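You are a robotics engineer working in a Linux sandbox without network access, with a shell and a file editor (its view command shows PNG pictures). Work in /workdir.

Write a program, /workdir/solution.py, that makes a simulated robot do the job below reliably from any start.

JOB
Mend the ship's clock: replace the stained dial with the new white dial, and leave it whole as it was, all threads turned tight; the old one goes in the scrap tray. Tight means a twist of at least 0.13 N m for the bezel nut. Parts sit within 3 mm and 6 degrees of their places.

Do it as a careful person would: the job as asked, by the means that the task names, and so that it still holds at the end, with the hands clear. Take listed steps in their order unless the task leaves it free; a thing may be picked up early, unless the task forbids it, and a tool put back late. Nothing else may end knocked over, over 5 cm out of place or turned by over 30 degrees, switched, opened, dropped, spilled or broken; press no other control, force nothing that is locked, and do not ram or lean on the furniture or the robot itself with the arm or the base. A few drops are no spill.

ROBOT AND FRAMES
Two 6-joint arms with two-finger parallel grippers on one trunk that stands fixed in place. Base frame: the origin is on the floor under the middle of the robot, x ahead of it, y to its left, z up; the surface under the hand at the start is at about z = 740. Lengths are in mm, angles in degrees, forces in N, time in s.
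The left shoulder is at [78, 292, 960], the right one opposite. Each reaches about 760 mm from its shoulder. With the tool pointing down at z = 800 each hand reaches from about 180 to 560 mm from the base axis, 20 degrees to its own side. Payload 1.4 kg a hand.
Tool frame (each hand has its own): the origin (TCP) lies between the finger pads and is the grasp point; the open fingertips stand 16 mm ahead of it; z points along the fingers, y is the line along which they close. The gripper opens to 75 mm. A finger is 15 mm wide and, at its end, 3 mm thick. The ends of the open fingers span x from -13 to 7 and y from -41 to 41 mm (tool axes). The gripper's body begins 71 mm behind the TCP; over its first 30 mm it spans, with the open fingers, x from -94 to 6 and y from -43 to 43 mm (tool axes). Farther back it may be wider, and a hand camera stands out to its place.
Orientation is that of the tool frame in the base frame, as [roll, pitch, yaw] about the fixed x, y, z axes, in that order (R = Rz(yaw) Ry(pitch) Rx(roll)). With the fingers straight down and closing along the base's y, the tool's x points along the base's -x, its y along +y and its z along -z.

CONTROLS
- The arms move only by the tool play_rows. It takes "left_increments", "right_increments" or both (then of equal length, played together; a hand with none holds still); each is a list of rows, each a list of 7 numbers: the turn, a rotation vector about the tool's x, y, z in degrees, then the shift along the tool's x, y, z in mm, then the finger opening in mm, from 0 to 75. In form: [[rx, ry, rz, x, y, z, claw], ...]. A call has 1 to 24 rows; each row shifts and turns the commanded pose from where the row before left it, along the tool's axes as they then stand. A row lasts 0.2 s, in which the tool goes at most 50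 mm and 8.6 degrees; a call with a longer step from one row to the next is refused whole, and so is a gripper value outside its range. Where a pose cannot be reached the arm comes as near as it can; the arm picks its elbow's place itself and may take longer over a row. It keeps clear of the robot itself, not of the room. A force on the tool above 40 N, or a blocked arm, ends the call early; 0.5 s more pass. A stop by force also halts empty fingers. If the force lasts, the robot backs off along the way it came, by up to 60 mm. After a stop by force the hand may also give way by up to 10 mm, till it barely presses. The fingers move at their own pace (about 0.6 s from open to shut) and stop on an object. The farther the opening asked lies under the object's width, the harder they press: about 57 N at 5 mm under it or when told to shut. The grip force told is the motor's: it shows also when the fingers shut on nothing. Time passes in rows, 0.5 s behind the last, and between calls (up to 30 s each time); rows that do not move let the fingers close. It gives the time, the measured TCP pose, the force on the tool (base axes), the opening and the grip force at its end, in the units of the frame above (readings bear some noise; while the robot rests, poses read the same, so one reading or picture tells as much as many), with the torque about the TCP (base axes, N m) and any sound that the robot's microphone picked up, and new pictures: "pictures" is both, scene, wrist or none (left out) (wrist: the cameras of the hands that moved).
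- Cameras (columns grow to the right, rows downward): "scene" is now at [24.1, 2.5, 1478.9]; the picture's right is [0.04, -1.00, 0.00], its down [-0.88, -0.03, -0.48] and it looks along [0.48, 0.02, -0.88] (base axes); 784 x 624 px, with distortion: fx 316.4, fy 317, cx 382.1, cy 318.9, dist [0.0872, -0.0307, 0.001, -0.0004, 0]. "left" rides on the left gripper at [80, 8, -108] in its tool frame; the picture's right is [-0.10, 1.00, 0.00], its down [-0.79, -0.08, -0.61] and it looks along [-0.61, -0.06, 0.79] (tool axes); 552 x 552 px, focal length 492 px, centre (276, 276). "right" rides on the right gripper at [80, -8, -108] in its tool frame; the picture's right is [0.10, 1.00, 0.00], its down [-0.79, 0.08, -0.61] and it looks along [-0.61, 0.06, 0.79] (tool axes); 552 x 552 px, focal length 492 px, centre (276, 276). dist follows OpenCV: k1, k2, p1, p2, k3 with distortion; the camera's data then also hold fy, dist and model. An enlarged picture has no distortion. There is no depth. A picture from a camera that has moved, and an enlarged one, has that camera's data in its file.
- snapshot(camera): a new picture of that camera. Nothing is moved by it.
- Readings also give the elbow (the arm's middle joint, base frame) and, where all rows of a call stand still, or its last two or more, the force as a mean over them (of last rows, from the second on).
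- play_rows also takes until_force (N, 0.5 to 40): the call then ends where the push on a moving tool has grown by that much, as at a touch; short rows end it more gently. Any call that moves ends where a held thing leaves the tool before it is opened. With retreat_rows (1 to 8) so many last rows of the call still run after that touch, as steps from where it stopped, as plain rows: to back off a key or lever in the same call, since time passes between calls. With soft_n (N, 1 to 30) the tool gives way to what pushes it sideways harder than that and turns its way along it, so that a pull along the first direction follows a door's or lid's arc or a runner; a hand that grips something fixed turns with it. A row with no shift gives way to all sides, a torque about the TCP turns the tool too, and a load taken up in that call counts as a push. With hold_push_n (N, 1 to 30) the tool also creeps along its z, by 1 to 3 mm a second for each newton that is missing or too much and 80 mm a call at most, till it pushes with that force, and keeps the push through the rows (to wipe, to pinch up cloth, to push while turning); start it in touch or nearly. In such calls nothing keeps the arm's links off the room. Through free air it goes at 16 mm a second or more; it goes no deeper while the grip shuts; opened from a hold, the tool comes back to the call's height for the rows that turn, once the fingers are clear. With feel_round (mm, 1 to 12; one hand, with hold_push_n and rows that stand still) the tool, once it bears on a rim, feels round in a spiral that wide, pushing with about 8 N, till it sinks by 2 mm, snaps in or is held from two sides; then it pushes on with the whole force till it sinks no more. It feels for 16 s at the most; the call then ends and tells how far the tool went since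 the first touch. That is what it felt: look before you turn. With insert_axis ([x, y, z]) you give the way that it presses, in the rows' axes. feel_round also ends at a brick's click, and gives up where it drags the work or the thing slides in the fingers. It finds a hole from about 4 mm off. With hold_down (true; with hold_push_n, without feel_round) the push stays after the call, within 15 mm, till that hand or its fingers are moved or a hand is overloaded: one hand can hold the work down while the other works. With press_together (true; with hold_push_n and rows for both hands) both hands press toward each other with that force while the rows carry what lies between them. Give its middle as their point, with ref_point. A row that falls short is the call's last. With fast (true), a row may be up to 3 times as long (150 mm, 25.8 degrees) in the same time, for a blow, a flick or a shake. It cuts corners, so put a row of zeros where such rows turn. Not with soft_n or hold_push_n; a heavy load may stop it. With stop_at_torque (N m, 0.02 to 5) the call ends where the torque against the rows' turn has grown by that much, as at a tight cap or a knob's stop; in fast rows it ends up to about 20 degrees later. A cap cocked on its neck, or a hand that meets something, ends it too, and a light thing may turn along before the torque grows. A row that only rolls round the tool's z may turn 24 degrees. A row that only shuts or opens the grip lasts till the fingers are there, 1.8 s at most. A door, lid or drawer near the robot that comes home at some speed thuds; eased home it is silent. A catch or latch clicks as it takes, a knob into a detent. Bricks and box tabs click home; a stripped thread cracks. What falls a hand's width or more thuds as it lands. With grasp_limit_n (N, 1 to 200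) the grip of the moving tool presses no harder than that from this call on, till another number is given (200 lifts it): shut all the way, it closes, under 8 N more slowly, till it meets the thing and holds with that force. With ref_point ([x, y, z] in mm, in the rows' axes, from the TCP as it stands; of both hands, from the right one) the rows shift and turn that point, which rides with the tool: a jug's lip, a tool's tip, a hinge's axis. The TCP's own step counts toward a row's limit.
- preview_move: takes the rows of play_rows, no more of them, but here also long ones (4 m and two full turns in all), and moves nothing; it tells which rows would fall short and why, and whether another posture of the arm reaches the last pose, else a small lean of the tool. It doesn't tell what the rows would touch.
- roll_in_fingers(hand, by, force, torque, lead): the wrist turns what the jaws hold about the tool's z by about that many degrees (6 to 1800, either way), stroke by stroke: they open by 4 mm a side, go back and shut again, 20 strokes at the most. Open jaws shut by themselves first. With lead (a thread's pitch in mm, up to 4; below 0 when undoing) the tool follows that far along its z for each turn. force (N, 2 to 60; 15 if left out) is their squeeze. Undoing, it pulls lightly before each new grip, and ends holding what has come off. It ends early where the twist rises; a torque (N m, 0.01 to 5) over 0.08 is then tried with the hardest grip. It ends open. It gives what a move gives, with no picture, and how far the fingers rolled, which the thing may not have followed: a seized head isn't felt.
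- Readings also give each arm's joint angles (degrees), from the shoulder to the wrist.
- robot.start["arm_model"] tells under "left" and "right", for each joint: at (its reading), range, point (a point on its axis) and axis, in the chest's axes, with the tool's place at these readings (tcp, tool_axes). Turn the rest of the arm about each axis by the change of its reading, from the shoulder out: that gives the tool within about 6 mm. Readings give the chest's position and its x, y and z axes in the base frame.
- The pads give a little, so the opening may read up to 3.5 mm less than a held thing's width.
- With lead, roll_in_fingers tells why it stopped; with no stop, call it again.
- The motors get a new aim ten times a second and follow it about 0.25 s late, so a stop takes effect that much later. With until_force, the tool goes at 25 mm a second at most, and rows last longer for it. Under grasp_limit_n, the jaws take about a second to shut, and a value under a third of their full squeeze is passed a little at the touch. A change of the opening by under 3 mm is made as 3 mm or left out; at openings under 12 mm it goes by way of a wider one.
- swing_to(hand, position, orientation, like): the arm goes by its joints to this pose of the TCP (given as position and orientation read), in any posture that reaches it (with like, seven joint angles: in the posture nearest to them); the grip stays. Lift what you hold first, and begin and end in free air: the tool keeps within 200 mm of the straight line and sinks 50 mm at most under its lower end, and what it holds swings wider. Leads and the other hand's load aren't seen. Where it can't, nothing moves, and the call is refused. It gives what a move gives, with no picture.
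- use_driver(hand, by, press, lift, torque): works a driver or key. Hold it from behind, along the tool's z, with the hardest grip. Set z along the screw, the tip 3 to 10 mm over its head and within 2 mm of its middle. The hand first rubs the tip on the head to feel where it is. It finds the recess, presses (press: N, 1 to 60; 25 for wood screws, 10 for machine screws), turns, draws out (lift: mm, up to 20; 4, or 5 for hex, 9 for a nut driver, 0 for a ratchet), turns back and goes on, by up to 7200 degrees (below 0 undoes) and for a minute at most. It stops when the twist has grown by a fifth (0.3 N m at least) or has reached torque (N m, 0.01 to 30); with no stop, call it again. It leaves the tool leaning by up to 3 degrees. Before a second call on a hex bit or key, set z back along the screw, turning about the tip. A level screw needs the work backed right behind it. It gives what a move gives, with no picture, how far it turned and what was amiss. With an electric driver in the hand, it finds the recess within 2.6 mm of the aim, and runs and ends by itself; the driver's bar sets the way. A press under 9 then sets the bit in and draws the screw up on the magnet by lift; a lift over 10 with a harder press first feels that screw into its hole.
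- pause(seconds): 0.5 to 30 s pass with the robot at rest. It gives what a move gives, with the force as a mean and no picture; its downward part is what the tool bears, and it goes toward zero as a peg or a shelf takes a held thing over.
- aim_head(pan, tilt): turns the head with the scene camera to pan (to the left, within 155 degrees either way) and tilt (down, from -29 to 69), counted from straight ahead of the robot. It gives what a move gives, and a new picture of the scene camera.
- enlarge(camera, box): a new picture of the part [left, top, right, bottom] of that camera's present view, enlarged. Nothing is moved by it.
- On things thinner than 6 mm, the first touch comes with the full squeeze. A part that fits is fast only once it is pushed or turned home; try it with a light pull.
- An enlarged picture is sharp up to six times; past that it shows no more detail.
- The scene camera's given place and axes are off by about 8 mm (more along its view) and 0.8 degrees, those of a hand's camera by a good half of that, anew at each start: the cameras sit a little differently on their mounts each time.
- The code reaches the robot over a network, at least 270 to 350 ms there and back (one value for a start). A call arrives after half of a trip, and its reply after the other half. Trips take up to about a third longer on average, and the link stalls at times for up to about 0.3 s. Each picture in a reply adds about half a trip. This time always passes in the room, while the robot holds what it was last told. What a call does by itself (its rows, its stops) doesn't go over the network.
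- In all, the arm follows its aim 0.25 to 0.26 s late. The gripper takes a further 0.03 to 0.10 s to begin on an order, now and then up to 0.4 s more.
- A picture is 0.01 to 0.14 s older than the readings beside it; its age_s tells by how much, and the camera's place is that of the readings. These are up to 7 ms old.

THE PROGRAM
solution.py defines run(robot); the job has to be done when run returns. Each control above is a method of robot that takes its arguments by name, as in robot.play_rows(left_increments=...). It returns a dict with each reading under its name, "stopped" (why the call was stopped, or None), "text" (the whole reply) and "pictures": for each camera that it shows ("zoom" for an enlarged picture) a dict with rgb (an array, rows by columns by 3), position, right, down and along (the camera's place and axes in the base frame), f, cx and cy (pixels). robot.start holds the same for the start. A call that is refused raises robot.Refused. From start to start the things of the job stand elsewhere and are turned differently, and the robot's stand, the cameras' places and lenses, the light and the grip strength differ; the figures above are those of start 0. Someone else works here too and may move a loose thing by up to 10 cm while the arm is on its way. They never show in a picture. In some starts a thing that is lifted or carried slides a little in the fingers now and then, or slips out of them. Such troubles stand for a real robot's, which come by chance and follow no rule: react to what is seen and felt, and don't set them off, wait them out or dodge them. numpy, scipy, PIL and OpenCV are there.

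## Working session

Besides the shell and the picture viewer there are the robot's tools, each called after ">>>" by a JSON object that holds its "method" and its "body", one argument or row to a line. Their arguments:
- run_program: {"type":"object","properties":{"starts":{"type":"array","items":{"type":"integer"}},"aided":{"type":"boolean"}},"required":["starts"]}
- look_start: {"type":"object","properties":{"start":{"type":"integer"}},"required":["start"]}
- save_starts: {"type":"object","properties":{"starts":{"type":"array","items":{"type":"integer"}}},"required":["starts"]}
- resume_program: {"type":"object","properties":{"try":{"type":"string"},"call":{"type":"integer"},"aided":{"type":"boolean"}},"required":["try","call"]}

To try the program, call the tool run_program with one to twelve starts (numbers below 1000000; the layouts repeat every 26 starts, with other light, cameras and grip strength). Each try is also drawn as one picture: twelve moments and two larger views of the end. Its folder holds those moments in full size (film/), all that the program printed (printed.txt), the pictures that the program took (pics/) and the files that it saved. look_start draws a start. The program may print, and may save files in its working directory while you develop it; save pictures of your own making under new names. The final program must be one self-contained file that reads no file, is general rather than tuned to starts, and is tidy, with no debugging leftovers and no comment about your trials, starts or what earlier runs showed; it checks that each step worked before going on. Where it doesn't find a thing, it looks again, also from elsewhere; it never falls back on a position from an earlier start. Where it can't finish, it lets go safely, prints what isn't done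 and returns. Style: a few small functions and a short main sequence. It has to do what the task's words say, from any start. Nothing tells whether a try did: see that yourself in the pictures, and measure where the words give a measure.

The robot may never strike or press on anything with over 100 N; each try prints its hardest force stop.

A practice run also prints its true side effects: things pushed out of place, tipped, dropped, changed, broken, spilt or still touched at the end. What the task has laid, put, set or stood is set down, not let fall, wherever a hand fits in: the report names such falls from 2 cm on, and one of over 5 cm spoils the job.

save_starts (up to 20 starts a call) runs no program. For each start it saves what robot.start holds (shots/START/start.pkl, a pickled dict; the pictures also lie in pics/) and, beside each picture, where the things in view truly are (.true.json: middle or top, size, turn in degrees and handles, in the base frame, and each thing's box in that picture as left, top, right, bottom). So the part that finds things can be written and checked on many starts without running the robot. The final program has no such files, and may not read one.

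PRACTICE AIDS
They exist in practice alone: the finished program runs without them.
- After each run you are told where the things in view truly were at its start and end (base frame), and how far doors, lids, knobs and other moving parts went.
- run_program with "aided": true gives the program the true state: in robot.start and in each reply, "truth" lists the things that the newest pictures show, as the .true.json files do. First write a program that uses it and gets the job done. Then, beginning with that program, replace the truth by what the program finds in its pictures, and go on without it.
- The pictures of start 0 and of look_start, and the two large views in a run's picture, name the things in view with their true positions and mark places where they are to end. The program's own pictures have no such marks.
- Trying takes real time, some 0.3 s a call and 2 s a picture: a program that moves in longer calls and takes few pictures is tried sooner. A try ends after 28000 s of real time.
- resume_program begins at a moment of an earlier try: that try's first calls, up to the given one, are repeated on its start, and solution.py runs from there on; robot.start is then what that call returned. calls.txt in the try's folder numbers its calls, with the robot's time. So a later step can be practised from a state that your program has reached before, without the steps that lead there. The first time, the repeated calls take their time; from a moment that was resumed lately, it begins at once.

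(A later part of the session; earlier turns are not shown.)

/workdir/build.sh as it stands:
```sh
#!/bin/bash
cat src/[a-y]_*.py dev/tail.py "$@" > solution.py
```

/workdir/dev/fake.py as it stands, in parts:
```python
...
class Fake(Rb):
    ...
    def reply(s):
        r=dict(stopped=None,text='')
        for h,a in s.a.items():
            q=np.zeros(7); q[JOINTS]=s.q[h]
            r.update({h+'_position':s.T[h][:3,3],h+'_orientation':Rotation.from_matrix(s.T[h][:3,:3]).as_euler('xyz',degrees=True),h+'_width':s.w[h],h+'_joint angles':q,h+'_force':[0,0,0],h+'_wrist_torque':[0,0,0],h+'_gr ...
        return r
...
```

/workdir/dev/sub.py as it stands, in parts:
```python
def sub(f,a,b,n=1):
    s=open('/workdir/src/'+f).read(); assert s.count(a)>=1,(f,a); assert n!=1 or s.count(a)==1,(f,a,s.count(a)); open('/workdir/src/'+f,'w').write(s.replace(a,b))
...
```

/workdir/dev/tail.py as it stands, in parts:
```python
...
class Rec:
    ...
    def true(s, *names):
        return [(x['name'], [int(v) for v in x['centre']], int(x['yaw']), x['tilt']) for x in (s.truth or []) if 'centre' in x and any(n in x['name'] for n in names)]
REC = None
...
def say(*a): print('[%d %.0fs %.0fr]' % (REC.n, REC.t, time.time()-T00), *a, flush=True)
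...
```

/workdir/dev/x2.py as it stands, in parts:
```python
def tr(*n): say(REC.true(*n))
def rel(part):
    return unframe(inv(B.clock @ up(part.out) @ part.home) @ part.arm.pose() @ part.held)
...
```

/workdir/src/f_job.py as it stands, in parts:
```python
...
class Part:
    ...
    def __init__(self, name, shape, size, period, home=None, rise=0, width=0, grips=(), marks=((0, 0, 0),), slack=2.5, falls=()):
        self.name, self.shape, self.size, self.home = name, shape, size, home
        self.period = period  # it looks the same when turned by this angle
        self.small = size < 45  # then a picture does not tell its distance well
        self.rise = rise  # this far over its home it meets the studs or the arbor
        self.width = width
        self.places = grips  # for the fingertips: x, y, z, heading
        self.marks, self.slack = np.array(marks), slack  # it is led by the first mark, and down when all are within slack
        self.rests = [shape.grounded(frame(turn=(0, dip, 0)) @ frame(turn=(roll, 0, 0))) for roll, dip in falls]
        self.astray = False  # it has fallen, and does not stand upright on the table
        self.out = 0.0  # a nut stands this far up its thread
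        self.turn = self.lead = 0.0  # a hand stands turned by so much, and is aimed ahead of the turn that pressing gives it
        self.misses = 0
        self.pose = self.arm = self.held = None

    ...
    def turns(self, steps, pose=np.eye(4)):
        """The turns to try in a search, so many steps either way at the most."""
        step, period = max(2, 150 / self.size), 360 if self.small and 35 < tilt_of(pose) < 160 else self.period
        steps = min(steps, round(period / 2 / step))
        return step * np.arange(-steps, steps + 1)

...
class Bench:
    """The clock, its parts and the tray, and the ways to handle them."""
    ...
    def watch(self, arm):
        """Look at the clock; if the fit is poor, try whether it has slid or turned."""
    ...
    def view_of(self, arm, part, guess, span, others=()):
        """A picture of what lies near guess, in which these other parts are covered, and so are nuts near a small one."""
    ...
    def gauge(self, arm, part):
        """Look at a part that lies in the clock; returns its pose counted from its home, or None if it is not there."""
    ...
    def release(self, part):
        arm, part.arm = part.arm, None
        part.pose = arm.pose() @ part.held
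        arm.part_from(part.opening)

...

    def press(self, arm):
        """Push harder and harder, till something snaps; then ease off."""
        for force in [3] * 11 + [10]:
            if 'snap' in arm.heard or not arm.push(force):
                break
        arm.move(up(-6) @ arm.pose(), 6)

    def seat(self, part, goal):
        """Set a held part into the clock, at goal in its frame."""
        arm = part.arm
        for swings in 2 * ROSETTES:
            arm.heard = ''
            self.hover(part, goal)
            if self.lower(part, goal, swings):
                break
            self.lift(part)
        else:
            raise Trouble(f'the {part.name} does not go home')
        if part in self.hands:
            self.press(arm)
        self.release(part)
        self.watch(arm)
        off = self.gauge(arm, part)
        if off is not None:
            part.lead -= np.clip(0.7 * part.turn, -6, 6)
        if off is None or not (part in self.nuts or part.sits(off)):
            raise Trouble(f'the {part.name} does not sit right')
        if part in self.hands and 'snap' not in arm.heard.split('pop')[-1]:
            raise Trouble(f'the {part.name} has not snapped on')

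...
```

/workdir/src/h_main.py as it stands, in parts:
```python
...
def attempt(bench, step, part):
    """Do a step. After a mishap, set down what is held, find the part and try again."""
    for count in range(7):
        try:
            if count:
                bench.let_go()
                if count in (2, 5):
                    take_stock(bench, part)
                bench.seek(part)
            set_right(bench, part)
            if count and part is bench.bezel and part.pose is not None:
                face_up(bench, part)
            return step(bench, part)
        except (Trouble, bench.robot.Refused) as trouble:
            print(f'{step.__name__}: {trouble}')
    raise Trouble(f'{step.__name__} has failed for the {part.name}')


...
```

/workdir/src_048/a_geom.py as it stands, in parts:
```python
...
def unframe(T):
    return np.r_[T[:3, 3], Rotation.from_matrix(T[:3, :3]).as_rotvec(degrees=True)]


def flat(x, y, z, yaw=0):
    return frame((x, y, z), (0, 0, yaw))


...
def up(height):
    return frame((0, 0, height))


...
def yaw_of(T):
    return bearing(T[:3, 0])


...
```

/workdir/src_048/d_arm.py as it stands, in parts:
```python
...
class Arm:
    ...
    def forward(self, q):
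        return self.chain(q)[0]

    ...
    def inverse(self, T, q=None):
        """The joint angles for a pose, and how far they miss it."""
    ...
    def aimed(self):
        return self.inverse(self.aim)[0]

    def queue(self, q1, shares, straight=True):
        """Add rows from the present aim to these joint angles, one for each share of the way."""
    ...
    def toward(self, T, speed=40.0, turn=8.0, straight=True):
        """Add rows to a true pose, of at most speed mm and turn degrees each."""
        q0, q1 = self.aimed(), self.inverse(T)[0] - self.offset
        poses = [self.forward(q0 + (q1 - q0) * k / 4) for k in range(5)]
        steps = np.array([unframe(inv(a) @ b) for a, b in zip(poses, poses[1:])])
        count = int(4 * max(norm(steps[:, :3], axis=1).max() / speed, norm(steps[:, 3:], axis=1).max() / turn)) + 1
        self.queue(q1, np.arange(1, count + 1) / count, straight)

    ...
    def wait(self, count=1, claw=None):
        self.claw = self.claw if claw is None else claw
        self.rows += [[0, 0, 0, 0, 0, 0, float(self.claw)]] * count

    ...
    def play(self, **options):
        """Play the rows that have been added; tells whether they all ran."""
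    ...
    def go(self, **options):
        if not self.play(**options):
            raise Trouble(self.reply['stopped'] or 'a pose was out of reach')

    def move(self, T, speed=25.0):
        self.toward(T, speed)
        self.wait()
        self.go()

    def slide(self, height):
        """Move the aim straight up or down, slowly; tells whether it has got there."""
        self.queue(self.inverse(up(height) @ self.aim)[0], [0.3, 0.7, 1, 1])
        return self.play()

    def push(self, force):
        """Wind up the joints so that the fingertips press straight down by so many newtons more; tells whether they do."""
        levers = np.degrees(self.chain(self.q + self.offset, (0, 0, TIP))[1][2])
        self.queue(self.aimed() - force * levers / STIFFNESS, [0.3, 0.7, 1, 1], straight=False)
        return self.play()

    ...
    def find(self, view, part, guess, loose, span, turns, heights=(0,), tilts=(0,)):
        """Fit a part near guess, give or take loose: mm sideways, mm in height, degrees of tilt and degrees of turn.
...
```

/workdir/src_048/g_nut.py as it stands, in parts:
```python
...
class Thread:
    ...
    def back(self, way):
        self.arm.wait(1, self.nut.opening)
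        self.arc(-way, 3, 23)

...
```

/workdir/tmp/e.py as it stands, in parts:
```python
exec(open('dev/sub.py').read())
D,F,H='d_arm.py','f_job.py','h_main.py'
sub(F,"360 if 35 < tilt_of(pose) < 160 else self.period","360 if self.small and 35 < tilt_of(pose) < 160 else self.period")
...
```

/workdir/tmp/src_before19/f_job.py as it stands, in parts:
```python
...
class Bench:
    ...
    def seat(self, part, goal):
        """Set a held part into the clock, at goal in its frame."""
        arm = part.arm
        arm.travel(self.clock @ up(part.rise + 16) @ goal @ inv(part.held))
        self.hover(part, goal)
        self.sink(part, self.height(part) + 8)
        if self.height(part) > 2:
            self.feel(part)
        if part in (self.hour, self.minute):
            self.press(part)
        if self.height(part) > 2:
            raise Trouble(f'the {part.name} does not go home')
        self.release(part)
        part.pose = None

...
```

```bash
cd /workdir; sed -n 294,316p runs/049_start196/calls.txt | cut -c1-200; cat src/d_arm.py; grep -l REPLAY dev/*.py | head
```

```text
294 744.1 s snapshot
295 751.0 s play_rows
296 755.0 s play_rows
297 755.3 s enlarge
298 756.1 s snapshot
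299 759.0 s play_rows
300 760.6 s play_rows
301 762.3 s play_rows
302 764.0 s play_rows
303 765.6 s play_rows
304 767.2 s play_rows
305 768.8 s play_rows
306 770.5 s play_rows
307 772.1 s play_rows
308 773.8 s play_rows
309 777.1 s play_rows
310 779.3 s play_rows
311 780.9 s play_rows
312 781.2 s snapshot
313 782.8 s enlarge
314 786.2 s play_rows
315 790.7 s play_rows
316 794.3 s play_rows
# ---------------------------------------------------------------- an arm

JOINTS = [0, 1, 3, 4, 5, 6]
STRETCHED = 31  # with the elbow straighter than this, friction reads as a large force
PLAY = 0.15  # the first joint trails its motor by up to this angle
STIFFNESS = np.array([1400, 1400, 1400, 175, 175, 175])  # of the joints, in N mm a degree
SAFE = TABLE + 140  # with the fingertips this high, they and their load clear everything
SHELF = (165, 868)  # the robot keeps its hands out of the space behind this x and under this z
BULK = np.array([(x, y, z) for y in (-46, 46) for x, z in [(7, 16), (7, -90), *np.linspace((-7, 0), (-94, -71), 15), (-7, 16)]]
                + [(90, 0, -75), (115, 0, -100)])

# Swings of the wrist's three joints, row by row. The spiral leaves them free of their friction;
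# a rosette sweeps a held part to and fro over its place.
STILL = np.zeros((5, 3))
SPIRAL = [(*polar(size, 50 * k), 0.7 * size * np.sin(1.4 * k)) for k, size in enumerate([*np.linspace(1.1, 0.35, 14), 0, 0])]
ROSETTES = [[(*polar(size * np.sin(k * np.pi / 3), 17 * k), 0.8 * np.sin(1.4 * k)) for k in range(24)] + SPIRAL for size in (1.2, 1.7)]


class Arm:
    """One arm, moved in true poses: its readings are corrected by joint offsets that come from pictures."""

    def __init__(self, robot, side):
        self.robot, self.side = robot, side
        model, chest = robot.start['arm_model'][side], frame(robot.start['chest position'])
        chest[:3, :3] = np.array(robot.start['chest axes']).T
        self.zero, self.limits = np.array(model['at'])[JOINTS], np.array(model['range'])[JOINTS]
        self.pivots = apply(chest, model['point'])[JOINTS]
        self.axes = np.array([chest[:3, :3] @ model['axis'][j] / norm(model['axis'][j]) for j in JOINTS])
        self.tool = chest @ frame(model['tcp'], Rotation.from_matrix(np.array(model['tool_axes']).T).as_rotvec(degrees=True))
        self.base = self.pivots[0, :2]
        self.offset, self.way, self.lag, self.q, self.claw = np.zeros(6), np.zeros(6), 0.0, self.zero, 75.0
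        self.heard, self.adrift = '', False  # adrift: the aim is only roughly what the robot takes it to be
        self.note(robot.start)
        self.aim, self.rows = self.read, []
        self.lens = View(robot.start['pictures'][side])
        self.mount = inv(self.read) @ self.lens.camera

    def forward(self, q):
        return self.chain(q)[0]

    def chain(self, q, point=(0, 0, 0)):
        """The tool's pose, and how a degree of each joint shifts a point in its frame (mm) and turns it (quarter degrees)."""
        T, axes, pivots = np.eye(4), [], []
        for axis, pivot, angle in zip(self.axes, self.pivots, q - self.zero):
            axes.append(T[:3, :3] @ axis)
            pivots.append(apply(T, pivot))
            step = frame(turn=axis * angle)
            step[:3, 3] = pivot - step[:3, :3] @ pivot
            T = T @ step
        T = T @ self.tool
        return T, np.vstack([np.radians(np.cross(axes, apply(T, point) - pivots)).T, 4 * np.array(axes).T])

    def outward(self, point):
        return bearing(point[:2] - self.base)

    def inverse(self, T, q=None):
        """The joint angles for a pose, and how far they miss it."""
        if q is None:
            q = np.array([self.outward(T[:, 3]) * self.axes[0, 2], 35, 85, 55, 90, 0])
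            q[5] = wrap(heading_of(T) - heading_of(self.forward(q))) * np.sign(self.axes[5, 2])
        for _ in range(20):
            now, J = self.chain(q)
            miss = np.r_[T[:3, 3] - now[:3, 3], 4 * unframe(T @ inv(now))[3:]]
            if norm(miss) < 0.01:
                break
            step = np.linalg.solve(J.T @ J + 0.01 * np.eye(6), J.T @ miss)
            q = q + step * min(1, 15 / abs(step).max())
        return q, norm(miss)

    def room(self, T):
        """What is left at this pose, in degrees to a joint's end or mm to the robot's body; below 0 it is out of reach."""
        reach = norm(T[:2, 3] - self.base)
        if reach > 640:
            return -99
        q, miss = self.inverse(T)
        q = q - self.offset
        joints = min((q - self.limits[:, 0]).min(), (self.limits[:, 1] - q).min(), (q[2] - STRETCHED) / 1.5)
        shelf = (apply(self.forward(q), BULK)[:, [0, 2]] - SHELF).max(1).min()
        return -miss if miss > 0.5 else min(joints, shelf, reach - 180)

    def note(self, reply):
        self.reply, self.width = reply, reply[self.side + '_width']
        self.heard += ''.join(line for line in reply['text'].splitlines() if line.startswith('heard'))
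        turn = Rotation.from_euler('xyz', reply[self.side + '_orientation'], degrees=True)
        self.read = frame(reply[self.side + '_position'], turn.as_rotvec(degrees=True))
        q = self.inverse(self.read, np.array(reply[self.side + '_joint angles'])[JOINTS])[0]
        self.lag, self.q = np.clip(self.lag + self.q[0] - q[0], -PLAY, PLAY), q

    def pose(self, change=0):
        return self.forward(self.q + self.offset + [self.lag, 0, 0, 0, 0, 0] + change)

    def aimed(self):
        return self.inverse(self.aim)[0]

    def queue(self, q1, shares, straight=True):
        """Add rows from the present aim to these joint angles, one for each share of the way."""
        q0, a, b = self.aimed(), self.aim[:3, 3], self.forward(q1)[:3, 3]
        for share in shares:
            T = self.forward(q0 + (q1 - q0) * share)
            if straight:
                T[:3, 3] = a + (b - a) * share
            step = unframe(inv(self.aim) @ T).tolist()
            self.rows.append([*step[3:], *step[:3], float(self.claw)])
            self.aim = T
        self.way = np.where(abs(q1 - q0) > 0.04, np.sign(q1 - q0), self.way)

    def toward(self, T, speed=40.0, turn=8.0, straight=True):
        """Add rows to a true pose, of at most speed mm and turn degrees each."""
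        q0, q1 = self.aimed(), self.inverse(T)[0] - self.offset
        poses = [self.forward(q0 + (q1 - q0) * k / 4) for k in range(5)]
        steps = np.array([unframe(inv(a) @ b) for a, b in zip(poses, poses[1:])])
        count = int(4 * max(norm(steps[:, :3], axis=1).max() / speed, norm(steps[:, 3:], axis=1).max() / turn)) + 1
        self.queue(q1, np.arange(1, count + 1) / count, straight)

    def along(self, poses):
        """Add a row for each true pose."""
        for T in poses:
            self.queue(self.inverse(T)[0] - self.offset, [1])

    def weave(self, swings, step=np.zeros(6)):
        """Add rows in which the joints go on by step while the wrist swings."""
        q = self.aimed()
        for share, swing in zip(np.sin(np.linspace(0, np.pi / 2, len(swings) + 1))[1:], swings):
            self.queue(q + share * step + (0, 0, 0, *swing), [1])
        self.way = np.where(abs(step) > 0.04, np.sign(step), self.way)

    def wait(self, count=1, claw=None):
        self.claw = self.claw if claw is None else claw
        self.rows += [[0, 0, 0, 0, 0, 0, float(self.claw)]] * count

    def take_back(self, rows):
        for row in reversed(rows):
            self.aim = self.aim @ inv(frame(row[3:6], row[:3]))

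    def play(self, **options):
        """Play the rows that have been added; tells whether they all ran."""
        rows, self.rows = self.rows, []
        for first in range(0, len(rows), 24):
            try:
                self.note(self.robot.play_rows(**{self.side + '_increments': rows[first:first + 24]}, **options))
            except self.robot.Refused as refusal:
                self.take_back(rows[first:])
                raise Trouble(refusal) from None
            stopped, short = self.reply['stopped'], re.search(r'out of reach.*?row (\d+)', self.reply['text'])
            if stopped or (short and self.adrift):
                self.aim = self.read
            elif short:
                last = first + int(short[1]) - 1
                self.take_back([np.divide(rows[last], 2), *rows[last + 1:]])
            if stopped or short:
                self.adrift = not stopped
                return False
        return True

    def agree(self):
        """In free air: tell the robot the aim outright."""
        turn = Rotation.from_matrix(self.aim[:3, :3]).as_euler('xyz', degrees=True)
        try:
            self.note(self.robot.swing_to(hand=self.side, position=self.aim[:3, 3].tolist(), orientation=turn.tolist(),
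                                          like=self.reply[self.side + '_joint angles']))
        except self.robot.Refused as refusal:
            raise Trouble(refusal) from None
        self.adrift = False

    def go(self, **options):
        if not self.play(**options):
            raise Trouble(self.reply['stopped'] or 'a pose was out of reach')

    def move(self, T, speed=25.0):
        self.toward(T, speed)
        self.wait()
        self.go()

    def slide(self, height):
        """Move the aim straight up or down, slowly; tells whether it has got there."""
        self.queue(self.inverse(up(height) @ self.aim)[0], [0.3, 0.7, 1, 1])
        return self.play()

    def push(self, force):
        """Wind up the joints so that the fingertips press straight down by so many newtons more; tells whether they do."""
        levers = np.degrees(self.chain(self.q + self.offset, (0, 0, TIP))[1][2])
        self.queue(self.aimed() - force * levers / STIFFNESS, [0.3, 0.7, 1, 1], straight=False)
        return self.play()

    def touch_down(self):
        """Sink till the fingertips stand on something; returns its height."""
        for _ in range(3):
            before = self.pose()[2, 3]
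            self.slide(-6)
            if before - self.pose()[2, 3] < 3:
                break
        return apply(self.pose(), FINGER_HULLS[0])[:, 2].min()

    def aloft(self, T):
        """T raised to the safe height, and drawn in as far as the arm's reach asks."""
        T = up(max(0, SAFE - apply(T, (0, 0, TIP))[2])) @ T
        inward = flat(*polar(-8, self.outward(T[:, 3])), 0)
        return next((far for far in (np.linalg.matrix_power(inward, k) @ T for k in range(16)) if self.room(far) > 2), T)

    def travel(self, T):
        """Up, across and down to T."""
        self.toward(self.aloft(self.forward(self.aimed() + self.offset)), 30)
        self.toward(self.aloft(T), straight=False)
        self.move(T, 30)

    def ease(self, T, point=(0, 0, TIP), swings=STILL):
        """A short, slow step that brings a point of the tool to its place at T.

        Friction would swallow the order of a big joint that turns back, so these only go on as they last went.
        A swinging wrist has no such friction, and takes over the first joint's small steps.
        """
        now, J = self.pose(), self.chain(self.q + self.offset, point)[1]
        miss = np.r_[apply(T, point) - apply(now, point), 4 * unframe(T @ inv(now))[3:]]
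        weight = np.array([5, 5, 1, 0.4, 0.4, 0.6])
        way = self.way * [1, 1, 1, swings is STILL, 0, 0] * (norm(miss[:2]) < 5)
        J[:, 0] *= swings is STILL or norm(miss[:2]) > 3
        bounds = np.where(way > 0, 0, -np.inf), np.where(way < 0, 0, np.inf)
        step = lsq_linear(J * weight[:, None], miss * weight, bounds, 'bvls').x
        self.weave(swings, step / max(1, abs(step).max() / 8))
        self.go()

    def line_up(self, T):
        """Ease to T till the fingertips are close to it sideways."""
        for _ in range(3):
            if norm(apply(T - self.pose(), (0, 0, TIP))[:2]) > 3.5:
                self.ease(T)

    def grip(self, claw, **options):
        self.wait(2, claw)
        self.go(**options)
        return self.width

    def part_from(self, opening):
        """Take the pressure off, open and rise."""
        self.toward(up(-2) @ self.pose(), 6)
        self.wait(2)
        self.grip(opening)
        self.move(up(20) @ self.pose(), 8)

    def look(self, point=None, size=0):
        """A new picture; with a point, an enlarged one of size mm around it."""
        if point is None:
            view = View(self.robot.snapshot(camera=self.side)['pictures'][self.side])
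        else:
            point, full = apply(inv(self.pose() @ self.mount), point), len(self.lens.rgb)
            side = int(np.clip(max(size, 70) * self.lens.f / point[2], full / 5, full))
            left, top = np.clip(self.lens.pixels(point) - side / 2, 0, full - side).astype(int).tolist()
            view = View(self.robot.enlarge(camera=self.side, box=[left, top, left + side, top + side])['pictures']['zoom'])
        margin = int(2 + 2 * view.f / self.lens.f)
        for sign in (-1, 1):
            for hull in FINGER_HULLS:
                view.cover(apply(inv(self.mount), (hull + [0, self.width / 2, 0]) * [1, sign, 1]), margin)
        view.cover(apply(inv(self.mount), PALM), margin)
        return view

    def find_mount(self):
        """Measure how the camera sits on the hand from the outline of the fingers."""
        view = View(self.robot.snapshot(camera=self.side)['pictures'][self.side])
        given = inv(view.camera) @ self.read
        quality, x = locate(view, fingers(self.width), lambda x: frame(x[:3], x[3:]) @ given, [6, 6, 8, 0.4, 0.4, 0.4], 12,
                            [(0, 0, z) for z in range(-16, 17, 4)], 2)
        self.mount = inv(frame(x[:3], x[3:]) @ given)
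        return quality

    def sight(self, view, shape, place, loose=(0.3, 0.2), drift=0.3, span=6, variants=((),), tries=1):
        """Fit a thing that lies level near place (give or take loose: mm, degrees), and the joint offsets with it.

        Returns the fit's quality, the thing's pose and the offsets.
        """
        def moved(x):
            return place @ flat(x[1], x[2], 0, x[0])
        quality, x = locate(view, shape, lambda x: inv(self.pose(x[3:]) @ self.mount) @ moved(x),
                            [loose[1], loose[0], loose[0]] + [drift] * 6, span, variants, tries)
        return quality, moved(x), self.offset + x[3:]

    def find(self, view, part, guess, loose, span, turns, heights=(0,), tilts=(0,)):
        """Fit a part near guess, give or take loose: mm sideways, mm in height, degrees of tilt and degrees of turn.

        Returns the fit's quality and the part's pose.
        """
        def moved(x):
            turn, lie = flat(0, 0, 0, x[0]), attitude(guess)
            return frame(guess[:3, 3] + x[1:4], (*x[4:], 0)) @ (turn @ lie if part.small else lie @ turn)
        eye = inv(self.pose() @ self.mount)
        quality, x = locate(view, part.shape, lambda x: eye @ moved(x), np.array(loose)[[3, 0, 0, 1, 2, 2]], span,
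                            list(product(turns, [0], [0], heights, tilts, tilts)), 4)
        return quality, moved(x)


dev/tail.py
```

```bash
cd /workdir; grep -h "gauge \(hour\|minute\) hand" runs/04[1-9]_*/log.txt | sed 's/ tip.*head/ head/; s/ z \[.*//' | cut -c1-130 | head -80
```

```text
[154 433s 405r] gauge hour hand -> [-0.17  0.38  0.5  -0.65  0.22  0.03] head -37.9
[360 883s 772r] gauge hour hand -> [ 0.17 -0.35  0.17  0.04  0.54  0.13] head -139.9
[397 955s 840r] gauge minute hand -> [ 0.46  0.26 -0.17 -0.11  0.86  1.66] head -65.9
[163 469s 445r] gauge hour hand -> [-0.41  0.36  0.62 -0.21  0.45  0.26] head -30.7
[303 774s 716r] gauge hour hand -> [-0.37  0.37 -0.02  0.02  0.68  0.47] head -91.9
[342 854s 800r] gauge minute hand -> [ 0.61 -0.51 -1.43  0.17  1.07  1.84] head -42.2
[171 482s 446r] gauge hour hand -> [ 0.07  0.18  1.4  -0.24  0.82  0.2 ] head -51.9
[313 781s 709r] gauge hour hand -> [ 0.03 -0.23 -0.12  0.57  0.35 -8.36] head 86.4
[321 798s 717r] gauge hour hand -> [ 0.43  0.06  0.66 -0.11  0.93 -9.07] head -52.0
[486 1156s 981r] gauge hour hand -> [-0.28  0.08 -0.57 -0.44  0.4   5.17] head -79.5
[157 445s 420r] gauge hour hand -> [-0.54  0.08  0.42 -0.1  -0.2   0.35] head -40.2
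[294 731s 676r] gauge hour hand -> [-0.23 -0.15 -0.36 -0.31 -0.74 -1.47] head 27.0
[330 804s 751r] gauge minute hand -> [ 0.24 -0.25  0.14 -0.29 -0.02  0.92] head -98.7
```

```bash
cd /workdir; cat > dev/x_turn.py <<'EOF'
REPLAY = ('049_start196', 298)
def seen(b, part, tag):
    arm = part.arm
    guess = arm.pose() @ part.held
    view = b.view_of(arm, part, guess, 8)
    q, pose = arm.find(view, part, guess, (2, 2, 1.5, 12), 6, part.turns(6, guess), (0, 2))
    say('SEEN', tag, 'q %.2f' % q, unframe(inv(b.clock @ part.home) @ pose), 'kin', rel(part), REC.true('hour', 'case'), arm.reply[arm.side+'_force'], arm.reply[arm.side+'_wrist_torque'])
    return pose
class Done(Exception): pass
def press(b, arm):
    part = b.hour
    seen(b, part, 'before')
    for force in [3] * 11 + [10]:
        if 'snap' in arm.heard or not arm.push(force): break
        seen(b, part, 'push')
    arm.move(up(-6) @ arm.pose(), 6)
    pose = seen(b, part, 'eased')
    yaw = yaw_of(inv(b.clock @ part.home) @ pose)
    axis = b.clock @ part.home
    for k in range(3):
        T = axis @ flat(0, 0, 0, 4) @ inv(axis) @ arm.forward(arm.aimed() + arm.offset)
        arm.toward(T, 5, 1.5); arm.wait(2); arm.go()
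        seen(b, part, 'turned %d' % k)
    b.release(part); b.watch(arm); b.gauge(arm, part); tr('hour', 'case')
    raise Done()
Bench.press = press
EOF
./build.sh dev/x0.py dev/x2.py dev/x_turn.py
```

```text
(no output)
```

>>> {"method": "resume_program", "body": {
  "try": "049_start196",
  "call": 298,
  "aided": true
}}

```text
start 196: the program ran to its end; ended at 825 s after 31 calls; force stops 0; side effects: none; picture: runs/050_start196/film.png
truly, at the start (base frame, mm): clock case middle [269.0, 45.0, 783.0], turned -61.0 degrees; white dial middle [496.0, 0.0, 745.0], turned 11.0 degrees; glazed bezel middle [256.0, 38.0, 800.0], turned -61.0 degrees; hour hand middle [265.0, 53.0, 792.0], turned -61.0 degrees; minute hand middle [278.0, 34.0, 800.0], turned -61.0 degrees; bezel nut middle [326.0, 6.0, 822.0], turned -61.0 degrees; bezel nut middle [266.0, 114.0, 822.0], turned -61.0 degrees; bezel nut middle [203.0, 8.0, 822.0], turned -61.0 degrees; stained dial middle [266.0, 44.0, 789.0], turned -61.0 degrees; scrap tray top [430.0, -182.0, 744.0], turned -90.0 degrees; scrap tray middle [430.0, -182.0, 748.0], turned -90.0 degrees; red lock knob middle [288.0, 522.0, 746.0], turned -90.0 degrees; rest saddle middle [366.0, 524.0, 759.0], turned -90.0 degrees; ship clock leaflet middle [694.0, -25.0, 873.0], turned -91.0 degrees; tailstock middle [458.0, 519.0, 780.0], turned -90.0 degrees
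truly, at the end (base frame, mm): clock case middle [270.0, 45.0, 783.0], turned -61.0 degrees; white dial middle [266.0, 43.0, 789.0], turned -61.0 degrees; glazed bezel middle [361.0, 200.0, 756.0], turned -31.0 degrees; hour hand middle [267.0, 53.0, 792.0], turned -70.0 degrees; minute hand middle [497.0, 306.0, 744.0], turned -26.0 degrees; bezel nut middle [313.0, -72.0, 746.0], turned 107.0 degrees; stained dial middle [437.0, -181.0, 749.0], turned -70.0 degrees; red lock knob middle [288.0, 522.0, 746.0], turned -90.0 degrees; steel clamp nut middle [230.0, 522.0, 747.0], turned -90.0 degrees; scrap tray middle [430.0, -182.0, 748.0], turned -90.0 degrees; rest saddle middle [366.0, 524.0, 759.0], turned -90.0 degrees; tail runner middle [300.0, 632.0, 766.0], turned -90.0 degrees; tailstock middle [458.0, 519.0, 780.0], turned -90.0 degrees; step chuck middle [300.0, 747.0, 766.0], turned -90.0 degrees; ship clock leaflet middle [694.0, -25.0, 873.0], turned -91.0 degrees
y", line 1554, in install
    bench.seat(part, part.home @ flat(0, 0, 0, part.lead))
    ~~~~~~~~~~^^^^^^^^^^^^^^^^^^^^^^^^^^^^^^^^^^^^^^^^^^^^
  File "solution.py", line 1260, in seat
    self.press(arm)
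    ~~~~~~~~~~^^^^^
  File "solution.py", line 1805, in press
    raise Done()
<run_path>.Done

calls 329 sim 823.2 real 809
```

```bash
cd /workdir; awk '/live from here/{f=1} f' runs/050_start196/log.txt | grep -v "fit@" | cut -c1-330 | head -50; ls runs/050_start196/pics
```

```text
---- live from here
[298 755s 704r] guide hour hand rel[-0.23 -0.38  1.99  0.29 -0.64 -0.35] h=2.3 tip [268.42  35.15  49.16] head 86.3 z [-0.86  0.94] aim-read [ 0.14  1.62 -0.49] F [0.6, 1.4, 0.6] T [0.02, 0.03, -0.01] w 11.3 52.1
[298 755s 704r] lower hour hand -> True rel[-0.23 -0.38  1.99  0.29 -0.64 -0.35] h=2.3 tip [268.42  35.15  49.16] head 86.3 z [-0.86  0.94] aim-read [ 0.14  1.62 -0.49] F [0.6, 1.4, 0.6] T [0.02, 0.03, -0.01] w 11.3 52.1
[299 755s 742r] SEEN before q 0.83 [-0.4  -0.42  2.31  0.42 -0.88 -1.7 ] kin [-0.23 -0.38  1.99  0.29 -0.64 -0.35] [('clock case', [270, 45, 783], -61, 0), ('hour hand', [266, 53, 793], -63, 1)] [0.6, 1.4, 0.6] [0.02, 0.03, -0.01]
[300 789s 745r]   press rows 4 [-0.38 -0.34  1.55  0.37 -0.43 -0.37] h=1.7 F [-0.1, -2.5, 3.3]
[301 789s 746r] SEEN push q 0.85 [-0.74 -0.38  2.06  0.42 -0.3  -1.57] kin [-0.38 -0.34  1.55  0.37 -0.43 -0.37] [('clock case', [270, 45, 783], -61, 0), ('hour hand', [266, 53, 793], -63, 1)] [-0.1, -2.5, 3.3] [0.02, 0.03, 0.03]
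[302 791s 749r]   press rows 4 [-0.23 -0.1   1.21  0.55 -0.21 -0.43] h=1.3 F [-1.1, -2.1, 5.2]
[303 791s 750r] SEEN push q 0.82 [-0.51 -0.09  1.62  0.64 -0.14 -1.89] kin [-0.23 -0.1   1.21  0.55 -0.21 -0.43] [('clock case', [270, 45, 783], -61, 0), ('hour hand', [266, 53, 793], -63, 1)] [-1.1, -2.1, 5.2] [-0.04, 0.01, -0.02]
[304 793s 753r]   press rows 4 [-0.02 -0.33  0.9   0.44 -0.22 -0.55] h=1.0 F [2.8, 3.5, 10.2]
[305 793s 754r] SEEN push q 0.87 [-0.17 -0.33  1.16  0.59 -0.19 -2.08] kin [-0.02 -0.33  0.9   0.44 -0.22 -0.55] [('clock case', [270, 45, 783], -61, 0), ('hour hand', [266, 53, 793], -63, 1)] [2.8, 3.5, 10.2] [-0.12, 0.08, 0.03]
[306 796s 757r]   press rows 4 [-0.26  0.39  0.12  0.48 -0.62 -0.44] h=0.4 F [-2.3, -2.6, 10.9]
[307 796s 758r] SEEN push q 0.87 [-0.52  0.36  0.51  0.47 -0.51 -2.3 ] kin [-0.26  0.39  0.12  0.48 -0.62 -0.44] [('clock case', [270, 45, 783], -61, 0), ('hour hand', [266, 53, 793], -64, 1)] [-2.3, -2.6, 10.9] [-0.05, -0.08, -0.01]
[308 798s 760r]   press rows 4 [-0.39  0.42 -0.12  0.56 -0.41 -0.45] h=0.1 F [-0.8, 0.6, 13.4]
[309 798s 762r] SEEN push q 0.86 [-0.41  0.43  0.1   0.68 -0.12 -5.64] kin [-0.39  0.42 -0.12  0.56 -0.41 -0.45] [('clock case', [270, 45, 783], -61, 0), ('hour hand', [266, 53, 793], -67, 1)] [-0.8, 0.6, 13.4] [-0.11, 0.01, 0.0]
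[310 800s 765r]   press rows 4 [-0.4   0.46 -0.62  0.56 -0.41 -0.51] h=-0.4 F [0.2, -0.4, 17.0]
[311 800s 766r] SEEN push q 0.87 [-0.42  0.45 -0.32  0.57 -0.07 -6.82] kin [-0.4   0.46 -0.62  0.56 -0.41 -0.51] [('clock case', [270, 45, 783], -61, 0), ('hour hand', [267, 53, 793], -68, 1)] [0.2, -0.4, 17.0] [-0.1, 0.06, 0.02]
[312 803s 769r]   press rows 4 [-0.48  0.48 -1.19  0.55 -0.31 -0.55] h=-1.1 F [0.8, 2.1, 20.9]
[313 803s 770r] SEEN push q 0.89 [-0.44  0.51 -0.9   0.78 -0.1  -7.84] kin [-0.48  0.48 -1.19  0.55 -0.31 -0.55] [('clock case', [270, 45, 783], -61, 0), ('hour hand', [267, 53, 793], -69, 1)] [0.8, 2.1, 20.9] [-0.12, 0.1, 0.03]
[314 805s 773r]   press rows 4 [-0.47  0.67 -1.71  0.56 -0.41 -0.59] h=-1.5 F [0.1, -0.2, 23.0]
[315 805s 774r] SEEN push q 0.90 [-0.35  0.7  -1.49  0.67 -0.22 -8.29] kin [-0.47  0.67 -1.71  0.56 -0.41 -0.59] [('clock case', [270, 45, 783], -61, 0), ('hour hand', [267, 53, 793], -69, 1)] [0.1, -0.2, 23.0] [-0.16, 0.04, 0.02]
   [316 play_rows] heard: snap
[316 807s 777r]   press rows 4 [-0.69  0.7  -3.05  0.64 -0.2  -0.53] h=-3.0 F [-1.6, -0.6, 24.4]
[317 807s 778r] SEEN push q 0.89 [-0.37  0.81 -3.06  0.92 -0.16 -9.04] kin [-0.69  0.7  -3.05  0.64 -0.2  -0.53] [('clock case', [270, 45, 783], -61, 0), ('hour hand', [267, 53, 792], -70, 0)] [-1.6, -0.6, 24.4] [-0.16, 0.01, 0.06]
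[319 811s 785r] SEEN eased q 0.83 [ 0.24 -0.57 -0.44  0.24 -0.26 -8.69] kin [-0.18 -0.68 -0.28  0.18 -0.55 -0.29] [('clock case', [270, 45, 783], -61, 0), ('hour hand', [267, 53, 792], -70, 0)] [-0.6, -0.3, 4.1] [-0.07, -0.01, 0.02]
[320 814s 788r]   press rows 5 [-0.16 -0.61 -0.47  0.52 -0.62  1.94] h=-0.2 F [-0.7, -0.8, 2.6]
[321 814s 790r] SEEN turned 0 q 0.88 [-0.01 -0.55 -0.33  0.6  -0.47 -8.31] kin [-0.16 -0.61 -0.47  0.52 -0.62  1.94] [('clock case', [270, 45, 783], -61, 0), ('hour hand', [267, 53, 792], -69, 1)] [-0.7, -0.8, 2.6] [-0.06, -0.08, -0.21]
[322 816s 794r]   press rows 5 [ 0.12 -0.44 -0.15  0.34 -0.44  4.84] h=0.1 F [0.4, 2.6, 5.0]
[323 816s 795r] SEEN turned 1 q 0.88 [ 0.37 -0.31 -0.21  0.49 -0.49 -7.95] kin [ 0.12 -0.44 -0.15  0.34 -0.44  4.84] [('clock case', [270, 45, 783], -61, 0), ('hour hand', [267, 53, 792], -69, 0)] [0.4, 2.6, 5.0] [-0.03, -0.04, -0.3]
[324 819s 799r]   press rows 5 [ 0.18 -0.32 -0.23  0.4  -0.76  8.62] h=0.1 F [0.2, 3.1, 3.8]
[325 819s 800r] SEEN turned 2 q 0.85 [ 0.65 -0.18 -0.39  0.26 -0.82 -7.76] kin [ 0.18 -0.32 -0.23  0.4  -0.76  8.62] [('clock case', [270, 45, 783], -61, 0), ('hour hand', [267, 53, 792], -69, 0)] [0.2, 3.1, 3.8] [-0.08, -0.07, -0.38]
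[327 823s 806r] release hour hand
[329 823s 809r] gauge hour hand -> [ 0.04 -0.3   0.17  0.83 -0.27 -8.99] tip [266.81  32.92  61.45] head -265.1 z [-1.25  0.45] aim-read [1.07 2.25 5.04] F [0.7, -1.0, -0.4] T [0.01, -0.02, -0.02] w 23.0 0.1
[329 823s 809r] [('clock case', [270, 45, 783], -61, 0), ('hour hand', [267, 53, 792], -70, 0)]
Traceback (most recent call last):
  File "solution.py", line 1691, in run
    try: main(REC)
         ~~~~^^^^^
  File "solution.py", line 1771, in main
    for step, part in job(b)[STEP:]: attempt(b, step, part)
                                     ~~~~~~~^^^^^^^^^^^^^^^
  File "solution.py", line 1752, in attempt
    say('STEP', STEP, step.__name__, part.name); _attempt(b, step, part); STEP += 1
                                                 ~~~~~~~~^^^^^^^^^^^^^^^
  File "solution.py", line 1591, in attempt
    return step(bench, part)
  File "solution.py", line 1554, in install
    bench.seat(part, part.home @ flat(0, 0, 0, part.lead))
    ~~~~~~~~~~^^^^^^^^^^^^^^^^^^^^^^^^^^^^^^^^^^^^^^^^^^^^
  File "solution.py", line 1260, in seat
    self.press(arm)
346_right.json
346_right.png
347_zoom.json
347_zoom.png
350_zoom.json
350_zoom.png
352_zoom.json
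352_zoom.png
354_zoom.json
354_zoom.png
356_zoom.json
356_zoom.png
358_zoom.json
358_zoom.png
360_zoom.json
360_zoom.png
362_zoom.json
362_zoom.png
364_zoom.json
364_zoom.png
366_zoom.json
366_zoom.png
368_zoom.json
368_zoom.png
370_zoom.json
370_zoom.png
372_zoom.json
372_zoom.png
374_zoom.json
374_zoom.png
377_right.json
377_right.png
378_zoom.json
378_zoom.png
```

```bash
cd /workdir; cat dev/sub.py; python - <<'EOF'
exec(open('dev/sub.py').read())
sub('f_job.py', """        self.turn = self.lead = 0.0  # a hand stands turned by so much, and is aimed ahead of the turn that pressing gives it
""", """        self.turn = 0.0  # a hand stands turned by so much
""")
sub('f_job.py', '''    def press(self, arm):
        """Push harder and harder, till something snaps; then ease off."""
        for force in [3] * 11 + [10]:
            if 'snap' in arm.heard or not arm.push(force):
                break
        arm.move(up(-6) @ arm.pose(), 6)
''', '''    def press(self, hand):
        """Push a hand harder and harder, till it snaps on; then ease off. If it turns in the fingers, the wrist turns it back."""
        arm, home = hand.arm, self.clock @ hand.home
        for force in [3] * 11 + [10]:
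            if 'snap' in arm.heard or not arm.push(force) or 'snap' in arm.heard:
                break
            self.inspect(hand)
            turn = yaw_of(inv(home) @ hand.pose)
            if abs(turn) > 2.5:
                arm.shift(home @ flat(0, 0, 0, -np.clip(turn, -6, 6)) @ inv(home))
        arm.move(up(-6) @ arm.pose(), 6)
''')
sub('f_job.py', "            self.press(arm)\n", "            self.press(part)\n")
sub('f_job.py', """        if off is not None:
            part.lead -= np.clip(0.7 * part.turn, -6, 6)
""", "")
sub('h_main.py', "part.home @ flat(0, 0, 0, part.lead))", "part.home)")
sub('h_main.py', "for count in range(7):", "for count in range(10):")
sub('h_main.py', "if count in (2, 5):", "if count % 3 == 2:")
sub('d_arm.py', '''    def slide(self, height):
        """Move the aim straight up or down, slowly; tells whether it has got there."""
        self.queue(self.inverse(up(height) @ self.aim)[0], [0.3, 0.7, 1, 1])
        return self.play()
''', '''    def slide(self, height):
        """Move the aim straight up or down, slowly; tells whether it has got there."""
        self.queue(self.inverse(up(height) @ self.aim)[0], [0.3, 0.7, 1, 1])
        return self.play()

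    def shift(self, step):
        """Move the aim by a small true step (base frame), so that a push stays as it is."""
        change = self.inverse(step @ self.pose())[0] - self.inverse(self.pose())[0]
        self.queue(self.aimed() + change, [0.3, 0.7, 1, 1], straight=False)
        self.go()
''')
EOF
cat > dev/x_res.py <<'EOF'
RESUME = ('049_start196', 266)
_job = job
def job(b): return _job(b)[:10]
_inspect = Bench.inspect
def inspect(b, part):
    _inspect(b, part)
    import sys
    if sys._getframe(1).f_code.co_name == 'press': say('   seen', unframe(inv(b.clock @ part.home) @ part.pose), REC.true(part.name, 'case'))
Bench.inspect = inspect
EOF
./build.sh dev/x0.py dev/x2.py dev/x_res.py
```

```text
def sub(f,a,b,n=1):
    s=open('/workdir/src/'+f).read(); assert s.count(a)>=1,(f,a); assert n!=1 or s.count(a)==1,(f,a,s.count(a)); open('/workdir/src/'+f,'w').write(s.replace(a,b))
def redef(f,name,new):
    """replace a whole def (method or function)"""
    import re
    s=open('/workdir/src/'+f).read(); m=list(re.finditer(r'^( *)def %s\('%name,s,re.M)); assert len(m)==1,(name,len(m)); m=m[0]
    e=re.compile(r'\n\n+(?= {0,%d}\S)'%len(m.group(1))).search(s,m.end()); end=e.start()+1 if e else len(s.rstrip('\n'))+1
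    open('/workdir/src/'+f,'w').write(s[:m.start()]+new.lstrip('\n')+s[end:])
```

>>> {"method": "resume_program", "body": {
  "try": "049_start196",
  "call": 266,
  "aided": true
}}

```text
start 196: the program ran to its end; ended at 1036 s after 186 calls; force stops 0; side effects: none; picture: runs/051_start196/film.png
truly, at the start (base frame, mm): clock case middle [269.0, 45.0, 783.0], turned -61.0 degrees; white dial middle [496.0, 0.0, 745.0], turned 11.0 degrees; glazed bezel middle [256.0, 38.0, 800.0], turned -61.0 degrees; hour hand middle [265.0, 53.0, 792.0], turned -61.0 degrees; minute hand middle [278.0, 34.0, 800.0], turned -61.0 degrees; bezel nut middle [326.0, 6.0, 822.0], turned -61.0 degrees; bezel nut middle [266.0, 114.0, 822.0], turned -61.0 degrees; bezel nut middle [203.0, 8.0, 822.0], turned -61.0 degrees; stained dial middle [266.0, 44.0, 789.0], turned -61.0 degrees; scrap tray top [430.0, -182.0, 744.0], turned -90.0 degrees; scrap tray middle [430.0, -182.0, 748.0], turned -90.0 degrees; red lock knob middle [288.0, 522.0, 746.0], turned -90.0 degrees; rest saddle middle [366.0, 524.0, 759.0], turned -90.0 degrees; ship clock leaflet middle [694.0, -25.0, 873.0], turned -91.0 degrees; tailstock middle [458.0, 519.0, 780.0], turned -90.0 degrees
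truly, at the end (base frame, mm): clock case middle [269.0, 45.0, 783.0], turned -61.0 degrees; white dial middle [267.0, 43.0, 789.0], turned -60.0 degrees; glazed bezel middle [361.0, 200.0, 756.0], turned -31.0 degrees; hour hand middle [265.0, 53.0, 792.0], turned -61.0 degrees; minute hand middle [278.0, 34.0, 800.0], turned -60.0 degrees; bezel nut middle [400.0, 47.0, 746.0], turned 126.0 degrees; bezel nut middle [313.0, -72.0, 746.0], turned 107.0 degrees; bezel nut middle [351.0, -45.0, 746.0], turned -33.0 degrees; stained dial middle [437.0, -181.0, 749.0], turned -70.0 degrees; scrap tray top [430.0, -182.0, 744.0], turned -90.0 degrees; red lock knob middle [288.0, 522.0, 746.0], turned -90.0 degrees; steel clamp nut middle [230.0, 522.0, 747.0], turned -90.0 degrees; rest saddle middle [366.0, 524.0, 759.0], turned -90.0 degrees; tail runner middle [300.0, 632.0, 766.0], turned -90.0 degrees; tailstock middle [458.0, 519.0, 780.0], turned -90.0 degrees; scrap tray middle [430.0, -182.0, 748.0], turned -90.0 degrees
ALL DONE
calls 186 sim 1036.3 real 807
```

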